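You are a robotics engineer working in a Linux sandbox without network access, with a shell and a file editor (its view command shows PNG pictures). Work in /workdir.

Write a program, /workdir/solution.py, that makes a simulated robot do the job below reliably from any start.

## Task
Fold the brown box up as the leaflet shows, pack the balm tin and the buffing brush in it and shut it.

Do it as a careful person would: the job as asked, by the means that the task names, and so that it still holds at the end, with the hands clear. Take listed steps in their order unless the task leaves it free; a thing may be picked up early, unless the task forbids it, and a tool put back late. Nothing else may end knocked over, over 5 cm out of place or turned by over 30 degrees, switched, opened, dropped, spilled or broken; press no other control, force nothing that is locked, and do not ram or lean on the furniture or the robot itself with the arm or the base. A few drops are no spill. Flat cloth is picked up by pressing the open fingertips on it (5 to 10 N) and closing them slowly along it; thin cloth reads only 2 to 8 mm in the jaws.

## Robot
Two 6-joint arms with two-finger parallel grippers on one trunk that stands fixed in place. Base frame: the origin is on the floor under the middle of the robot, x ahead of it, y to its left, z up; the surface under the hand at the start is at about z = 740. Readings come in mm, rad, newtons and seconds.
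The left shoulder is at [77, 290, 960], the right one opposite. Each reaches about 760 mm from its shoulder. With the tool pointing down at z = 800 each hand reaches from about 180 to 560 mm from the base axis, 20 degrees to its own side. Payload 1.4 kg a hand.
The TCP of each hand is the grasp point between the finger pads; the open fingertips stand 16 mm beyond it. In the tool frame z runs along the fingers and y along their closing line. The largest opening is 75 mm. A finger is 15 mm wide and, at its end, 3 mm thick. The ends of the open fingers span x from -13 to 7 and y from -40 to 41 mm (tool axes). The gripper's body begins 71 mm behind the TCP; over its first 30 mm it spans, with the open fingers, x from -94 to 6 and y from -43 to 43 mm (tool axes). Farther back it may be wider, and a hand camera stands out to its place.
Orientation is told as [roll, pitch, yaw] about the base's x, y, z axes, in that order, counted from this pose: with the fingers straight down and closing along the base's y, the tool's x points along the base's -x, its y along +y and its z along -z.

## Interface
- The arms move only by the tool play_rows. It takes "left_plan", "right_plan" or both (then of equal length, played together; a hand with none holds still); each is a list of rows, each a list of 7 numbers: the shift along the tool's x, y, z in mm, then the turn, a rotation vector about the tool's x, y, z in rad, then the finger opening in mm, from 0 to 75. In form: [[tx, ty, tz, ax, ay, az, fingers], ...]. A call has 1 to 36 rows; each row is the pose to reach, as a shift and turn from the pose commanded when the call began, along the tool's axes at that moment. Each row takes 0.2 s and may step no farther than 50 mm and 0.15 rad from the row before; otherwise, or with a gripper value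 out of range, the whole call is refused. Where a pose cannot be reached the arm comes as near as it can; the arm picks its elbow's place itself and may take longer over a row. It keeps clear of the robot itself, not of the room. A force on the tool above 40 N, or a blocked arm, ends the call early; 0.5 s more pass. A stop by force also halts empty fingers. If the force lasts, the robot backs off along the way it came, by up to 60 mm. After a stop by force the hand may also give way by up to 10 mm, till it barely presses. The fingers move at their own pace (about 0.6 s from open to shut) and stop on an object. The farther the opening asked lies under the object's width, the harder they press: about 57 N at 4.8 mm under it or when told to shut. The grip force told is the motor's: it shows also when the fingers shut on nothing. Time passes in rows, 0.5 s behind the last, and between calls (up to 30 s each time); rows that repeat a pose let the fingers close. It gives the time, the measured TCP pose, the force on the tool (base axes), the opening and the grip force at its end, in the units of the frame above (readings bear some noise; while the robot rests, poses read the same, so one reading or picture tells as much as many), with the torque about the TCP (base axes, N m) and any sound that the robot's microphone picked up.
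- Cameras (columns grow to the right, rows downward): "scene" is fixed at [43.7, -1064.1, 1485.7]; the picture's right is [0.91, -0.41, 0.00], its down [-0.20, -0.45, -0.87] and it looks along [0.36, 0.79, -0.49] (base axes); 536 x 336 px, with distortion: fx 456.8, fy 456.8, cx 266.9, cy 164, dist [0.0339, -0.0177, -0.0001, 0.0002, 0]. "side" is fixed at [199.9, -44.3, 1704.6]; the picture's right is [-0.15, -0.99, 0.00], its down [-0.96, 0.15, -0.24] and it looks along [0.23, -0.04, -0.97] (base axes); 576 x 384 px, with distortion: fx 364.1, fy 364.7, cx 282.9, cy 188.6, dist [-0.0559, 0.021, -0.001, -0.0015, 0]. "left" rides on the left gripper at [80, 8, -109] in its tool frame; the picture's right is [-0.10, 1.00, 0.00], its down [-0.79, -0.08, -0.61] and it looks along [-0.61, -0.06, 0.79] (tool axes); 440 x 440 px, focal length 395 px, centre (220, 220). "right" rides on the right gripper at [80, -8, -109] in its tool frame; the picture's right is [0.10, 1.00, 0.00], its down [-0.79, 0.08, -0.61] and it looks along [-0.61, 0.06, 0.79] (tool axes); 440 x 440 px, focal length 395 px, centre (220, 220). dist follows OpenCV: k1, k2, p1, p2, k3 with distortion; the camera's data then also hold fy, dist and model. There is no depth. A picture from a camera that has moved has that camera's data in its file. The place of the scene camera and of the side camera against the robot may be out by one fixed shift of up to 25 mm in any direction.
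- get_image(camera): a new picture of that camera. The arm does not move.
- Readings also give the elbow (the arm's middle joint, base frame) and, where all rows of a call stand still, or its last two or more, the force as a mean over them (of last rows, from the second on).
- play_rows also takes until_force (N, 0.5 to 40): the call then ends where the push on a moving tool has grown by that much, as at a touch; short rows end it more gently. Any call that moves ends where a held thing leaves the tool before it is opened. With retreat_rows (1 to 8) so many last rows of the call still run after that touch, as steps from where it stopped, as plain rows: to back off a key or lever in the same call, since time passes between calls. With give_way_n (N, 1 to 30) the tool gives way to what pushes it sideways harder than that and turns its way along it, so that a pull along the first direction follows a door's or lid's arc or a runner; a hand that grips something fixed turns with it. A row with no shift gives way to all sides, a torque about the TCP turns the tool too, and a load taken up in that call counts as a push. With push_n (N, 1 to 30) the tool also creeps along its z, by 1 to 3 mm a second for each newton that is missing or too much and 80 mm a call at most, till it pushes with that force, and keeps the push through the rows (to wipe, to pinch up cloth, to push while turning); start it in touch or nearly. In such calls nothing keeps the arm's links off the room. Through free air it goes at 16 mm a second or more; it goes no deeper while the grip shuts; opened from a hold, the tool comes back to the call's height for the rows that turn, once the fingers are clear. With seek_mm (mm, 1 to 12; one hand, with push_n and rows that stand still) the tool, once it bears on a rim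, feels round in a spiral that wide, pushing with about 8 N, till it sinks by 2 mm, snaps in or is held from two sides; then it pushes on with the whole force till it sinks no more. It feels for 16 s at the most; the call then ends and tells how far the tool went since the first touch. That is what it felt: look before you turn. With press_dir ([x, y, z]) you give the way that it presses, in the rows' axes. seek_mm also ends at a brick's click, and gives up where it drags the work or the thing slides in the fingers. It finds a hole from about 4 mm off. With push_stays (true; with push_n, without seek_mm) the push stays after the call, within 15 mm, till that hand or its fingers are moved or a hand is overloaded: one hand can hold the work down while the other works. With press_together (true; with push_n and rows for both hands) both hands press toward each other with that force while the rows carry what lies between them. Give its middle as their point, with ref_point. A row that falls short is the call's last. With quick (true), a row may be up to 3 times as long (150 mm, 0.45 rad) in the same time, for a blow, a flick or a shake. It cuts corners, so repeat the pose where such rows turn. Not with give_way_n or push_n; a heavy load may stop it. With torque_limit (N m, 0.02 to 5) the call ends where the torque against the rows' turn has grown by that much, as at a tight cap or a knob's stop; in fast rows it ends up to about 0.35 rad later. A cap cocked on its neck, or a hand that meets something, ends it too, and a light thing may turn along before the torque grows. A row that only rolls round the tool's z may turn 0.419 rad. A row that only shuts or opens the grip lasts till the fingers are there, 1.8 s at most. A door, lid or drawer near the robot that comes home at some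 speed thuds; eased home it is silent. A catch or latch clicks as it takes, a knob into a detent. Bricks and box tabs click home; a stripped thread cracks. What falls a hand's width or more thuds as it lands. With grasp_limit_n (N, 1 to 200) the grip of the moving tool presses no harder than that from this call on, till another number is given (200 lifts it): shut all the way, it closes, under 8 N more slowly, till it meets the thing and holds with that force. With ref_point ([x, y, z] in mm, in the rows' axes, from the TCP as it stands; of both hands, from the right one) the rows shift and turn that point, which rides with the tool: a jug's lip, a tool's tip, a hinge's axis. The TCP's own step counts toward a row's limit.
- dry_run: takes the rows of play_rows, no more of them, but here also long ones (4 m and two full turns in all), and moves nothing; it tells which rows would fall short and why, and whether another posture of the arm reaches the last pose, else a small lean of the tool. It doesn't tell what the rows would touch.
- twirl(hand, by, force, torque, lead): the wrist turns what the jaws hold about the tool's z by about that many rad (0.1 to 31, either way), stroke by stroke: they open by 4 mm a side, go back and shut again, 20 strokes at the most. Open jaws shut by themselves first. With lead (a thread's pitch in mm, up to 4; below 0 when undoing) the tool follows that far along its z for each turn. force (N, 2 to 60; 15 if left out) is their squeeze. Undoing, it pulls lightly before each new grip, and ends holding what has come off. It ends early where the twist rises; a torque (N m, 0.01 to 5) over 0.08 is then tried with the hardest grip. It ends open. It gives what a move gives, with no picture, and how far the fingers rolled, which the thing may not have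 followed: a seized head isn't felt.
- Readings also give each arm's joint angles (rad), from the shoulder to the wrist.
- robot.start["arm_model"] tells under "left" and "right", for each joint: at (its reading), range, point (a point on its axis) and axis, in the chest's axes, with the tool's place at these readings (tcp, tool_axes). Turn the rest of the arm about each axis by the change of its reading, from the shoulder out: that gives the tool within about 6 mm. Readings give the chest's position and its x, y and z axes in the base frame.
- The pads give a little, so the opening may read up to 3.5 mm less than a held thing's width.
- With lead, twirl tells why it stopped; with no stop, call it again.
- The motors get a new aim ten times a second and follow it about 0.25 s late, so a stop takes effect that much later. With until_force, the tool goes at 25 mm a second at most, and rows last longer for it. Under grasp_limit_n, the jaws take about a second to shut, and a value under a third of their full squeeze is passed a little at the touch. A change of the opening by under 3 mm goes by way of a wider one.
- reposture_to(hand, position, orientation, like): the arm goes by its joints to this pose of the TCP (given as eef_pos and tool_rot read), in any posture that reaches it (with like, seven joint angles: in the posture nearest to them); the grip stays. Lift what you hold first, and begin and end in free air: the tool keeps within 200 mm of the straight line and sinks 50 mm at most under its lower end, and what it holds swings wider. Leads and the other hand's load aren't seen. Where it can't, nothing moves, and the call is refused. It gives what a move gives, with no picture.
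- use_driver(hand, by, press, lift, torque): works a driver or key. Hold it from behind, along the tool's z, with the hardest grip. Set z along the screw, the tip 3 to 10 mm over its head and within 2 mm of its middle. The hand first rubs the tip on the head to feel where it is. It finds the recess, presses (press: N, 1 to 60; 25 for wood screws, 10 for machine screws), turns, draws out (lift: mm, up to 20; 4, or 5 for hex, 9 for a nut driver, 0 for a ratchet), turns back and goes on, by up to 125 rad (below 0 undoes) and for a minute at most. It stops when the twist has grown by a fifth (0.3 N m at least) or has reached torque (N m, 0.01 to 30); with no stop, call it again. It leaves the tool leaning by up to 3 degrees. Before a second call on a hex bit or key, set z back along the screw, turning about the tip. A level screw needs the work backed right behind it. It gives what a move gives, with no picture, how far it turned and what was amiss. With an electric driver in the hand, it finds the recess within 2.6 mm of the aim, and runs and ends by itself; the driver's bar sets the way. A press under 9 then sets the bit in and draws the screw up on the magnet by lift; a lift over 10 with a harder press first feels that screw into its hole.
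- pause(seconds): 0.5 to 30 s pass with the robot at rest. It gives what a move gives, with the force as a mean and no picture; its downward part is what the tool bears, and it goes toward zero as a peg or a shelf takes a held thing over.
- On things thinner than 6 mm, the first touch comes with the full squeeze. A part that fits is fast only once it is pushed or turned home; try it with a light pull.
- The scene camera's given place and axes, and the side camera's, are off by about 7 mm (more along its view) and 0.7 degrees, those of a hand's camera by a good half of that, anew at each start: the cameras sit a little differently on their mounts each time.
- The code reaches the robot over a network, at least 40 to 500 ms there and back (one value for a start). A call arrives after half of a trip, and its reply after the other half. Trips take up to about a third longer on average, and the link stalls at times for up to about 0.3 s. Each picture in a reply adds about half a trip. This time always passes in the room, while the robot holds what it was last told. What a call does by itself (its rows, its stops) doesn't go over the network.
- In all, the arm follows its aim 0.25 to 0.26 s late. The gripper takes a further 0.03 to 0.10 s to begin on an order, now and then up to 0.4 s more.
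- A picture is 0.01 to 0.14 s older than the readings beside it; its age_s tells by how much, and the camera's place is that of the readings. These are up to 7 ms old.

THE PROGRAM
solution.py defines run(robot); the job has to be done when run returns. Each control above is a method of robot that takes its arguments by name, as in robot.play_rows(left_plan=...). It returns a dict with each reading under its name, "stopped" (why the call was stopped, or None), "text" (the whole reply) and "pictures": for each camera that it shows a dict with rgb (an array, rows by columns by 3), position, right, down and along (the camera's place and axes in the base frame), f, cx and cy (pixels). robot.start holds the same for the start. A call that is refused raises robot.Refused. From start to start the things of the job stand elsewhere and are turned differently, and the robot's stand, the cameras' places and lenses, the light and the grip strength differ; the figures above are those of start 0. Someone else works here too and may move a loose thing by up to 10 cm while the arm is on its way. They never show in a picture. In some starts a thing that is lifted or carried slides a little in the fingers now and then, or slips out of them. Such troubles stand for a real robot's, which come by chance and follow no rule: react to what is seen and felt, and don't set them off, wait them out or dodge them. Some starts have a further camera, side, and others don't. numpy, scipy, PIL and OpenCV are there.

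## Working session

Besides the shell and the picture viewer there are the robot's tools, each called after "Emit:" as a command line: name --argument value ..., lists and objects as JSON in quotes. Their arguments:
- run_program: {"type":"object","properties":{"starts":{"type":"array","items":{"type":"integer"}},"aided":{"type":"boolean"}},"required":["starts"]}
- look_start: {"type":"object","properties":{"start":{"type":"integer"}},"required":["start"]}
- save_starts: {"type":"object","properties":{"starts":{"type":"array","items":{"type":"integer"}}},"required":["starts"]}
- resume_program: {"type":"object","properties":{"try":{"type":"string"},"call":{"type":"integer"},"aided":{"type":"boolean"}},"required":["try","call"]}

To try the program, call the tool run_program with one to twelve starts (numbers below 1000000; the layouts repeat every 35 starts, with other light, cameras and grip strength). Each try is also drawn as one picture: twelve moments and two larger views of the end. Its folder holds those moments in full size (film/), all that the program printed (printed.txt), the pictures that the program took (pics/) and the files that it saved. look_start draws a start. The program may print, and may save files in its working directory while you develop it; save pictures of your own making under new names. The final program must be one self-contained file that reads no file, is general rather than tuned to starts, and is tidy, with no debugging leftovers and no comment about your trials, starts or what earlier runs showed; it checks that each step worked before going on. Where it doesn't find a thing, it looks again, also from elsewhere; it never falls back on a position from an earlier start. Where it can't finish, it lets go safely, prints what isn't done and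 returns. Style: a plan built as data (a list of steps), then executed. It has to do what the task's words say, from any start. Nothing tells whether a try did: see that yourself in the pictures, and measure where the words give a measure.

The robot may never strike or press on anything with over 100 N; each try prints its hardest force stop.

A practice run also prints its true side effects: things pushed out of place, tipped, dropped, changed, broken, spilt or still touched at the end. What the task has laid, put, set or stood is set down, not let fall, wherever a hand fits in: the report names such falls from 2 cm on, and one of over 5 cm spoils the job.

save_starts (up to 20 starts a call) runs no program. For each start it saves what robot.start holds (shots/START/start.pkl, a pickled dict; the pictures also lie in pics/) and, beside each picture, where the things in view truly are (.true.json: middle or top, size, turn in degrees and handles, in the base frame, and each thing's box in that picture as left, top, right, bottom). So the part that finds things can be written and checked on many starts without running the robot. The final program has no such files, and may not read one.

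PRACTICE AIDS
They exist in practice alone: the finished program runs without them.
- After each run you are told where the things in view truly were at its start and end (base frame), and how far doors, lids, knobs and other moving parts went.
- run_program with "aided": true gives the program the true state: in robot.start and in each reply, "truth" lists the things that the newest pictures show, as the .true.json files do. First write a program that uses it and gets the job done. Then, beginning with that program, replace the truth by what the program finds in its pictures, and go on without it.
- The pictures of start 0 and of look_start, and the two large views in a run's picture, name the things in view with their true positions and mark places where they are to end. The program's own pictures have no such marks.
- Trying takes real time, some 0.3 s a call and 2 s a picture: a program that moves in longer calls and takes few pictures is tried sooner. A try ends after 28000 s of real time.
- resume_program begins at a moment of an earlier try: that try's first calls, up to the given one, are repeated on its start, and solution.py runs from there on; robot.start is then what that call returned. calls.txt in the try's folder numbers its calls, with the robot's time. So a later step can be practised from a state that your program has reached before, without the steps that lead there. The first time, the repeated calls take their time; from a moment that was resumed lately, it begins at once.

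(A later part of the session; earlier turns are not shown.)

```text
truly, at the end (base frame, mm): brown box middle [478.0, -54.0, 741.0], turned -149.0 degrees; balm tin middle [438.0, -54.0, 755.0], turned 141.0 degrees; brown box inside top [479.0, -56.0, 743.0], turned -149.0 degrees; buffing brush middle [716.0, 70.0, 754.0], turned -27.0 degrees; brown box wall top middle [443.0, 5.0, 785.0], turned to 90.0 degrees (shut 90.0, open 0.0); brown box right front ear middle [388.0, -29.0, 763.0], turned to 89.5 degrees (shut 90.0, open 0.0); brown box front wall middle [441.0, 7.0, 763.0], turned to 89.3 degrees (shut 90.0, open 0.0); brown box inner wall middle [445.0, 1.0, 763.0], turned to 89.0 degrees (shut 90.0, open 0.0); brown box left front ear middle [499.0, 38.0, 763.0], turned to 89.5 degrees (shut 90.0, open 0.0); brown box right side middle [400.0, -101.0, 763.0], turned to 89.2 degrees (shut 90.0, open 0.0); brown box left side middle [557.0, -7.0, 763.0], turned to 89.2 degrees (shut 90.0, open 0.0); brown box right back ear middle [456.0, -148.0, 763.0], turned to 89.0 degrees (shut 90.0, open 0.0); brown box back wall middle [525.0, -131.0, 753.0], turned to 32.8 degrees (shut 90.0, open 0.0); brown box left back ear middle [571.0, -77.0, 763.0], turned to 93.4 degrees (shut 90.0, open 0.0); brown box right lid wing middle [485.0, -235.0, 815.0], turned to 88.4 degrees (shut 90.0, open 0.0); brown box lid middle [563.0, -195.0, 800.0], turned to -1.1 degrees (shut 90.0, open 0.0)
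truly, parts that move: brown box left front ear turns from 90 (shut) to 0 (open) degrees: -0 at the start, -24 to 147.7 on the way, 89.5 at the end; brown box inner wall turns from 90 (shut) to 0 (open) degrees: 0 at the start, -1.2 to 109.6 on the way, 89 at the end; brown box wall top turns from 90 (shut) to 0 (open) degrees: -0 at the start, -0 to 90.4 on the way, 90 at the end; brown box front wall turns from 90 (shut) to 0 (open) degrees: -0 at the start, -2.5 to 91.6 on the way, 89.3 at the end; brown box left side turns from 90 (shut) to 0 (open) degrees: 0 at the start, 0 to 146.4 on the way, 89.2 at the end; brown box left lid wing turns from 90 (shut) to 0 (open) degrees: 0 at the start, 0 to 149.7 on the way, 88.7 at the end; brown box lid flap turns from 90 (shut) to 0 (open) degrees: 0 at the start, 0 to 112.5 on the way, 65.6 at the end; brown box lid turns from 90 (shut) to 0 (open) degrees: 0 at the start, -2 to 1.3 on the way, -1.1 at the end
ERR

start 55: the program ran to its end; ended at 2363 s after 1014 calls; force stops 4, the hardest at 47 N; side effects: none; picture: runs/086_start55/film.png
truly, at the start (base frame, mm): brown box middle [527.0, -208.0, 741.0], turned 150.0 degrees; balm tin middle [426.0, -7.0, 752.0], turned 63.0 degrees; brown box inside top [527.0, -210.0, 743.0], turned 150.0 degrees; buffing brush middle [651.0, 103.0, 754.0], turned 7.0 degrees; brown box right back ear middle [383.0, -232.0, 741.0], turned to 0.0 degrees (shut 90.0, open 0.0); brown box right lid wing middle [346.0, -316.0, 741.0], turned to 0.0 degrees (shut 90.0, open 0.0); brown box right side middle [430.0, -152.0, 741.0], turned to 0.0 degrees (shut 90.0, open 0.0); brown box back wall middle [481.0, -289.0, 741.0], turned to -0.0 degrees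 (shut 90.0, open 0.0); brown box lid middle [437.0, -365.0, 741.0], turned to 0.0 degrees (shut 90.0, open 0.0); brown box right front ear middle [477.0, -69.0, 741.0], turned to -0.0 degrees (shut 90.0, open 0.0); brown box lid flap middle [395.0, -437.0, 741.0], turned to 0.0 degrees (shut 90.0, open 0.0); brown box front wall middle [574.0, -128.0, 741.0], turned to -0.0 degrees (shut 90.0, open 0.0); brown box wall top middle [587.0, -106.0, 741.0], turned to -0.0 degrees (shut 90.0, open 0.0); brown box left back ear middle [579.0, -345.0, 741.0], turned to 0.0 degrees (shut 90.0, open 0.0); brown box left lid wing middle [525.0, -419.0, 741.0], turned to 0.0 degrees (shut 90.0, open 0.0); brown box inner wall middle [599.0, -85.0, 741.0], turned to 0.0 degrees (shut 90.0, open 0.0)
truly, at the end (base frame, mm): brown box middle [488.0, -196.0, 741.0], turned -9.0 degrees; balm tin middle [451.0, -209.0, 755.0], turned 24.0 degrees; brown box inside top [489.0, -194.0, 743.0], turned -9.0 degrees; buffing brush middle [532.0, -207.0, 757.0], turned 80.0 degrees; buckle tab middle [430.0, -666.0, 755.0], turned -90.0 degrees
truly, parts that move: brown box right back ear turns from 90 (shut) to 0 (open) degrees: 0 at the start, -26.6 to 158.6 on the way, 89.4 at the end; brown box right lid wing turns from 90 (shut) to 0 (open) degrees: 0 at the start, 0 to 148.7 on the way, 88 at the end; brown box right side turns from 90 (shut) to 0 (open) degrees: 0 at the start, 0 to 147.2 on the way, 90.4 at the end; brown box back wall turns from 90 (shut) to 0 (open) degrees: -0 at the start, -1 to 90.7 on the way, 87.2 at the end; brown box lid turns from 90 (shut) to 0 (open) degrees: 0 at the start, -1.4 to 95.6 on the way, 95.6 at the end; brown box right front ear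 turns from 90 (shut) to 0 (open) degrees: -0 at the start, -26.1 to 145.4 on the way, 89.6 at the end; brown box lid flap turns from 90 (shut) to 0 (open) degrees: 0 at the start, 0 to 120 on the way, 84 at the end; brown box front wall turns from 90 (shut) to 0 (open) degrees: -0 at the start, -2.8 to 91.8 on the way, 89.4 at the end

start 61: the program ran to its end; ended at 1630 s after 805 calls; force stops 2, the hardest at 40 N; side effects: none; picture: runs/086_start61/film.png
truly, at the start (base frame, mm): brown box middle [507.0, 288.0, 741.0], turned -140.0 degrees; balm tin middle [280.0, 276.0, 752.0], turned -46.0 degrees; brown box inside top [508.0, 287.0, 743.0], turned -140.0 degrees; buffing brush middle [532.0, 524.0, 754.0], turned -172.0 degrees; brown box right side middle [420.0, 216.0, 741.0], turned to 0.0 degrees (shut 90.0, open 0.0); brown box right back ear middle [480.0, 145.0, 741.0], turned to 0.0 degrees (shut 90.0, open 0.0); brown box right front ear middle [359.0, 289.0, 741.0], turned to -0.0 degrees (shut 90.0, open 0.0); brown box right lid wing middle [546.0, 81.0, 741.0], turned to 0.0 degrees (shut 90.0, open 0.0); brown box back wall middle [567.0, 217.0, 741.0], turned to -0.0 degrees (shut 90.0, open 0.0); brown box inner wall middle [416.0, 398.0, 741.0], turned to 0.0 degrees (shut 90.0, open 0.0); brown box front wall middle [447.0, 360.0, 741.0], turned to -0.0 degrees (shut 90.0, open 0.0); brown box wall top middle [431.0, 379.0, 741.0], turned to -0.0 degrees (shut 90.0, open 0.0); brown box lid middle [623.0, 149.0, 741.0], turned to 0.0 degrees (shut 90.0, open 0.0)
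truly, at the end (base frame, mm): brown box middle [502.0, 396.0, 741.0], turned -167.0 degrees; balm tin middle [536.0, 414.0, 755.0], turned 103.0 degrees; brown box inside top [502.0, 394.0, 743.0], turned -167.0 degrees; buffing brush middle [515.0, 360.0, 757.0], turned 17.0 degrees; brown box right lid wing middle [441.0, 270.0, 844.0], turned to 88.5 degrees (shut 90.0, open 0.0); brown box lid flap middle [531.0, 267.0, 904.0], turned to 87.5 degrees (shut 90.0, open 0.0); brown box right back ear middle [451.0, 317.0, 763.0], turned to 94.1 degrees (shut 90.0, open 0.0); brown box lid middle [529.0, 275.0, 835.0], turned to 22.0 degrees (shut 90.0, open 0.0); brown box right side middle [412.0, 376.0, 763.0], turned to 88.7 degrees (shut 90.0, open 0.0); brown box back wall middle [521.0, 312.0, 757.0], turned to 47.3 degrees (shut 90.0, open 0.0); brown box left lid wing middle [614.0, 308.0, 844.0], turned to 80.4 degrees (shut 90.0, open 0.0); brown box right front ear middle [424.0, 449.0, 764.0], turned to 89.5 degrees (shut 90.0, open 0.0); brown box left back ear middle [582.0, 346.0, 762.0], turned to 93.5 degrees (shut 90.0, open 0.0); brown box wall top middle [487.0, 463.0, 785.0], turned to 80.4 degrees (shut 90.0, open 0.0); brown box inner wall middle [488.0, 459.0, 765.0], turned to 98.5 degrees (shut 90.0, open 0.0); brown box front wall middle [486.0, 466.0, 763.0], turned to 89.4 degrees (shut 90.0, open 0.0)
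truly, parts that move: brown box right side turns from 90 (shut) to 0 (open) degrees: 0 at the start, 0 to 148.2 on the way, 88.7 at the end; brown box right back ear turns from 90 (shut) to 0 (open) degrees: 0 at the start, -28 to 158.9 on the way, 94.1 at the end; brown box right front ear turns from 90 (shut) to 0 (open) degrees: -0 at the start, -27.8 to 146.1 on the way, 89.5 at the end; brown box right lid wing turns from 90 (shut) to 0 (open) degrees: 0 at the start, 0 to 149.5 on the way, 88.5 at the end; brown box back wall turns from 90 (shut) to 0 (open) degrees: -0 at the start, -1.4 to 91.7 on the way, 47.3 at the end; brown box inner wall turns from 90 (shut) to 0 (open) degrees: 0 at the start, 0 to 122.7 on the way, 98.5 at the end; brown box front wall turns from 90 (shut) to 0 (open) degrees: -0 at the start, -0.9 to 92.6 on the way, 89.4 at the end; brown box wall top turns from 90 (shut) to 0 (open) degrees: -0 at the start, -0.2 to 83.2 on the way, 80.4 at the end
ERR

start 65: the program ran to its end; ended at 5 s after 1 calls; force stops 0; side effects: none; picture: runs/086_start65/film.png
truly, at the start (base frame, mm): brown box middle [374.0, -250.0, 741.0], turned 10.0 degrees; balm tin middle [374.0, 144.0, 752.0], turned 77.0 degrees; brown box inside top [374.0, -248.0, 743.0], turned 10.0 degrees; buffing brush middle [567.0, 47.0, 754.0], turned -37.0 degrees; brown box front wall middle [391.0, -341.0, 741.0], turned to -0.0 degrees (shut 90.0, open 0.0); brown box wall top middle [395.0, -366.0, 741.0], turned to -0.0 degrees (shut 90.0, open 0.0); brown box inner wall middle [400.0, -390.0, 741.0], turned to 0.0 degrees (shut 90.0, open 0.0); brown box right side middle [485.0, -229.0, 741.0], turned to 0.0 degrees (shut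 90.0, open 0.0); brown box left side middle [263.0, -270.0, 741.0], turned to 0.0 degrees (shut 90.0, open 0.0); brown box right front ear middle [502.0, -323.0, 741.0], turned to -0.0 degrees (shut 90.0, open 0.0); brown box left front ear middle [280.0, -364.0, 741.0], turned to -0.0 degrees (shut 90.0, open 0.0); brown box back wall middle [357.0, -158.0, 741.0], turned to -0.0 degrees (shut 90.0, open 0.0); brown box right back ear middle [468.0, -138.0, 741.0], turned to 0.0 degrees (shut 90.0, open 0.0); brown box left back ear middle [246.0, -179.0, 741.0], turned to 0.0 degrees (shut 90.0, open 0.0); brown box lid middle [341.0, -71.0, 741.0], turned to 0.0 degrees (shut 90.0, open 0.0); brown box right lid wing middle [442.0, -50.0, 741.0], turned to 0.0 degrees (shut 90.0, open 0.0)
truly, at the end (base frame, mm): brown box middle [374.0, -250.0, 741.0], turned 10.0 degrees; balm tin middle [374.0, 144.0, 752.0], turned 77.0 degrees; brown box inside top [374.0, -248.0, 743.0], turned 10.0 degrees; buffing brush middle [567.0, 47.0, 754.0], turned -37.0 degrees; brown box front wall middle [391.0, -341.0, 741.0], turned to -0.0 degrees (shut 90.0, open 0.0); brown box wall top middle [395.0, -366.0, 741.0], turned to -0.0 degrees (shut 90.0, open 0.0); brown box inner wall middle [400.0, -390.0, 741.0], turned to 0.0 degrees (shut 90.0, open 0.0); brown box right side middle [485.0, -229.0, 741.0], turned to 0.0 degrees (shut 90.0, open 0.0); brown box left side middle [263.0, -270.0, 741.0], turned to 0.0 degrees (shut 90.0, open 0.0); brown box right front ear middle [502.0, -323.0, 741.0], turned to -0.0 degrees (shut 90.0, open 0.0); brown box left front ear middle [280.0, -364.0, 741.0], turned to -0.0 degrees (shut 90.0, open 0.0); brown box back wall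 middle [357.0, -158.0, 741.0], turned to -0.0 degrees (shut 90.0, open 0.0); brown box right back ear middle [468.0, -138.0, 741.0], turned to 0.0 degrees (shut 90.0, open 0.0); brown box left back ear middle [246.0, -179.0, 741.0], turned to 0.0 degrees (shut 90.0, open 0.0); brown box lid middle [341.0, -71.0, 741.0], turned to 0.0 degrees (shut 90.0, open 0.0); brown box right lid wing middle [442.0, -50.0, 741.0], turned to 0.0 degrees (shut 90.0, open 0.0)
truly, parts that move: brown box front wall turns from 90 (shut) to 0 (open) degrees: -0 at the start, -0 to -0 on the way, -0 at the end; brown box wall top turns from 90 (shut) to 0 (open) degrees: -0 at the start, -0 to -0 on the way, -0 at the end; brown box inner wall turns from 90 (shut) to 0 (open) degrees: 0 at the start, 0 to 0 on the way, 0 at the end; brown box right side turns from 90 (shut) to 0 (open) degrees: 0 at the start, 0 to 0 on the way, 0 at the end; brown box left side turns from 90 (shut) to 0 (open) degrees: 0 at the start, 0 to 0 on the way, 0 at the end; brown box right front ear turns from 90 (shut) to 0 (open) degrees: -0 at the start, -0 to -0 on the way, -0 at the end; brown box left front ear turns from 90 (shut) to 0 (open) degrees: -0 at the start, -0 to -0 on the way, -0 at the end; brown box back wall turns from 90 (shut) to 0 (open) degrees: -0 at the start, -0 to -0 on the way, -0 at the end
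ERR

start 67: the program ran to its end; ended at 0 s after 0 calls; force stops 0; side effects: none; picture: runs/086_start67/film.png
truly, at the start (base frame, mm): brown box middle [326.0, -186.0, 741.0], turned -161.0 degrees; balm tin middle [402.0, 74.0, 752.0], turned 168.0 degrees; brown box inside top [327.0, -188.0, 743.0], turned -161.0 degrees; buffing brush middle [574.0, -15.0, 754.0], turned 177.0 degrees; brown box back wall middle [356.0, -274.0, 741.0], turned to -0.0 degrees (shut 90.0, open 0.0); brown box right back ear middle [249.0, -310.0, 741.0], turned to 0.0 degrees (shut 90.0, open 0.0); brown box right side middle [219.0, -222.0, 741.0], turned to 0.0 degrees (shut 90.0, open 0.0); brown box lid middle [384.0, -358.0, 741.0], turned to -0.0 degrees (shut 90.0, open 0.0); brown box right lid wing middle [287.0, -393.0, 741.0], turned to 0.0 degrees (shut 90.0, open 0.0); brown box inner wall middle [281.0, -51.0, 741.0], turned to 0.0 degrees (shut 90.0, open 0.0); brown box left front ear middle [403.0, -59.0, 741.0], turned to -0.0 degrees (shut 90.0, open 0.0); brown box wall top middle [288.0, -74.0, 741.0], turned to -0.0 degrees (shut 90.0, open 0.0); brown box left back ear middle [463.0, -238.0, 741.0], turned to 0.0 degrees (shut 90.0, open 0.0); brown box front wall middle [296.0, -98.0, 741.0], turned to -0.0 degrees (shut 90.0, open 0.0); brown box left side middle [433.0, -150.0, 741.0], turned to 0.0 degrees (shut 90.0, open 0.0); brown box right front ear middle [189.0, -132.0, 741.0], turned to -0.0 degrees (shut 90.0, open 0.0)
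truly, at the end (base frame, mm): brown box middle [326.0, -186.0, 741.0], turned -161.0 degrees; balm tin middle [402.0, 74.0, 752.0], turned 168.0 degrees; brown box inside top [327.0, -188.0, 743.0], turned -161.0 degrees; buffing brush middle [574.0, -15.0, 754.0], turned 177.0 degrees; brown box back wall middle [356.0, -274.0, 741.0], turned to -0.0 degrees (shut 90.0, open 0.0); brown box right back ear middle [249.0, -310.0, 741.0], turned to 0.0 degrees (shut 90.0, open 0.0); brown box right side middle [219.0, -222.0, 741.0], turned to 0.0 degrees (shut 90.0, open 0.0); brown box lid middle [384.0, -358.0, 741.0], turned to -0.0 degrees (shut 90.0, open 0.0); brown box right lid wing middle [287.0, -393.0, 741.0], turned to 0.0 degrees (shut 90.0, open 0.0); brown box inner wall middle [281.0, -51.0, 741.0], turned to 0.0 degrees (shut 90.0, open 0.0); brown box left front ear middle [403.0, -59.0, 741.0], turned to -0.0 degrees (shut 90.0, open 0.0); brown box wall top middle [288.0, -74.0, 741.0], turned to -0.0 degrees (shut 90.0, open 0.0); brown box left back ear middle [463.0, -238.0, 741.0], turned to 0.0 degrees (shut 90.0, open 0.0); brown box front wall middle [296.0, -98.0, 741.0], turned to -0.0 degrees (shut 90.0, open 0.0); brown box left side middle [433.0, -150.0, 741.0], turned to 0.0 degrees (shut 90.0, open 0.0); brown box right front ear middle [189.0, -132.0, 741.0], turned to -0.0 degrees (shut 90.0, open 0.0)
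truly, parts that move: brown box back wall turns from 90 (shut) to 0 (open) degrees: -0 at the start, -0 to -0 on the way, -0 at the end; brown box right back ear turns from 90 (shut) to 0 (open) degrees: 0 at the start, 0 to 0 on the way, 0 at the end; brown box right side turns from 90 (shut) to 0 (open) degrees: 0 at the start, 0 to 0 on the way, 0 at the end; brown box lid turns from 90 (shut) to 0 (open) degrees: -0 at the start, -0 to -0 on the way, -0 at the end; brown box right lid wing turns from 90 (shut) to 0 (open) degrees: 0 at the start, 0 to 0 on the way, 0 at the end; brown box inner wall turns from 90 (shut) to 0 (open) degrees: 0 at the start, 0 to 0 on the way, 0 at the end; brown box left front ear turns from 90 (shut) to 0 (open) degrees: -0 at the start, -0 to -0 on the way, -0 at the end; brown box wall top turns from 90 (shut) to 0 (open) degrees: -0 at the start, -0 to -0 on the way, -0 at the end
ERR
```

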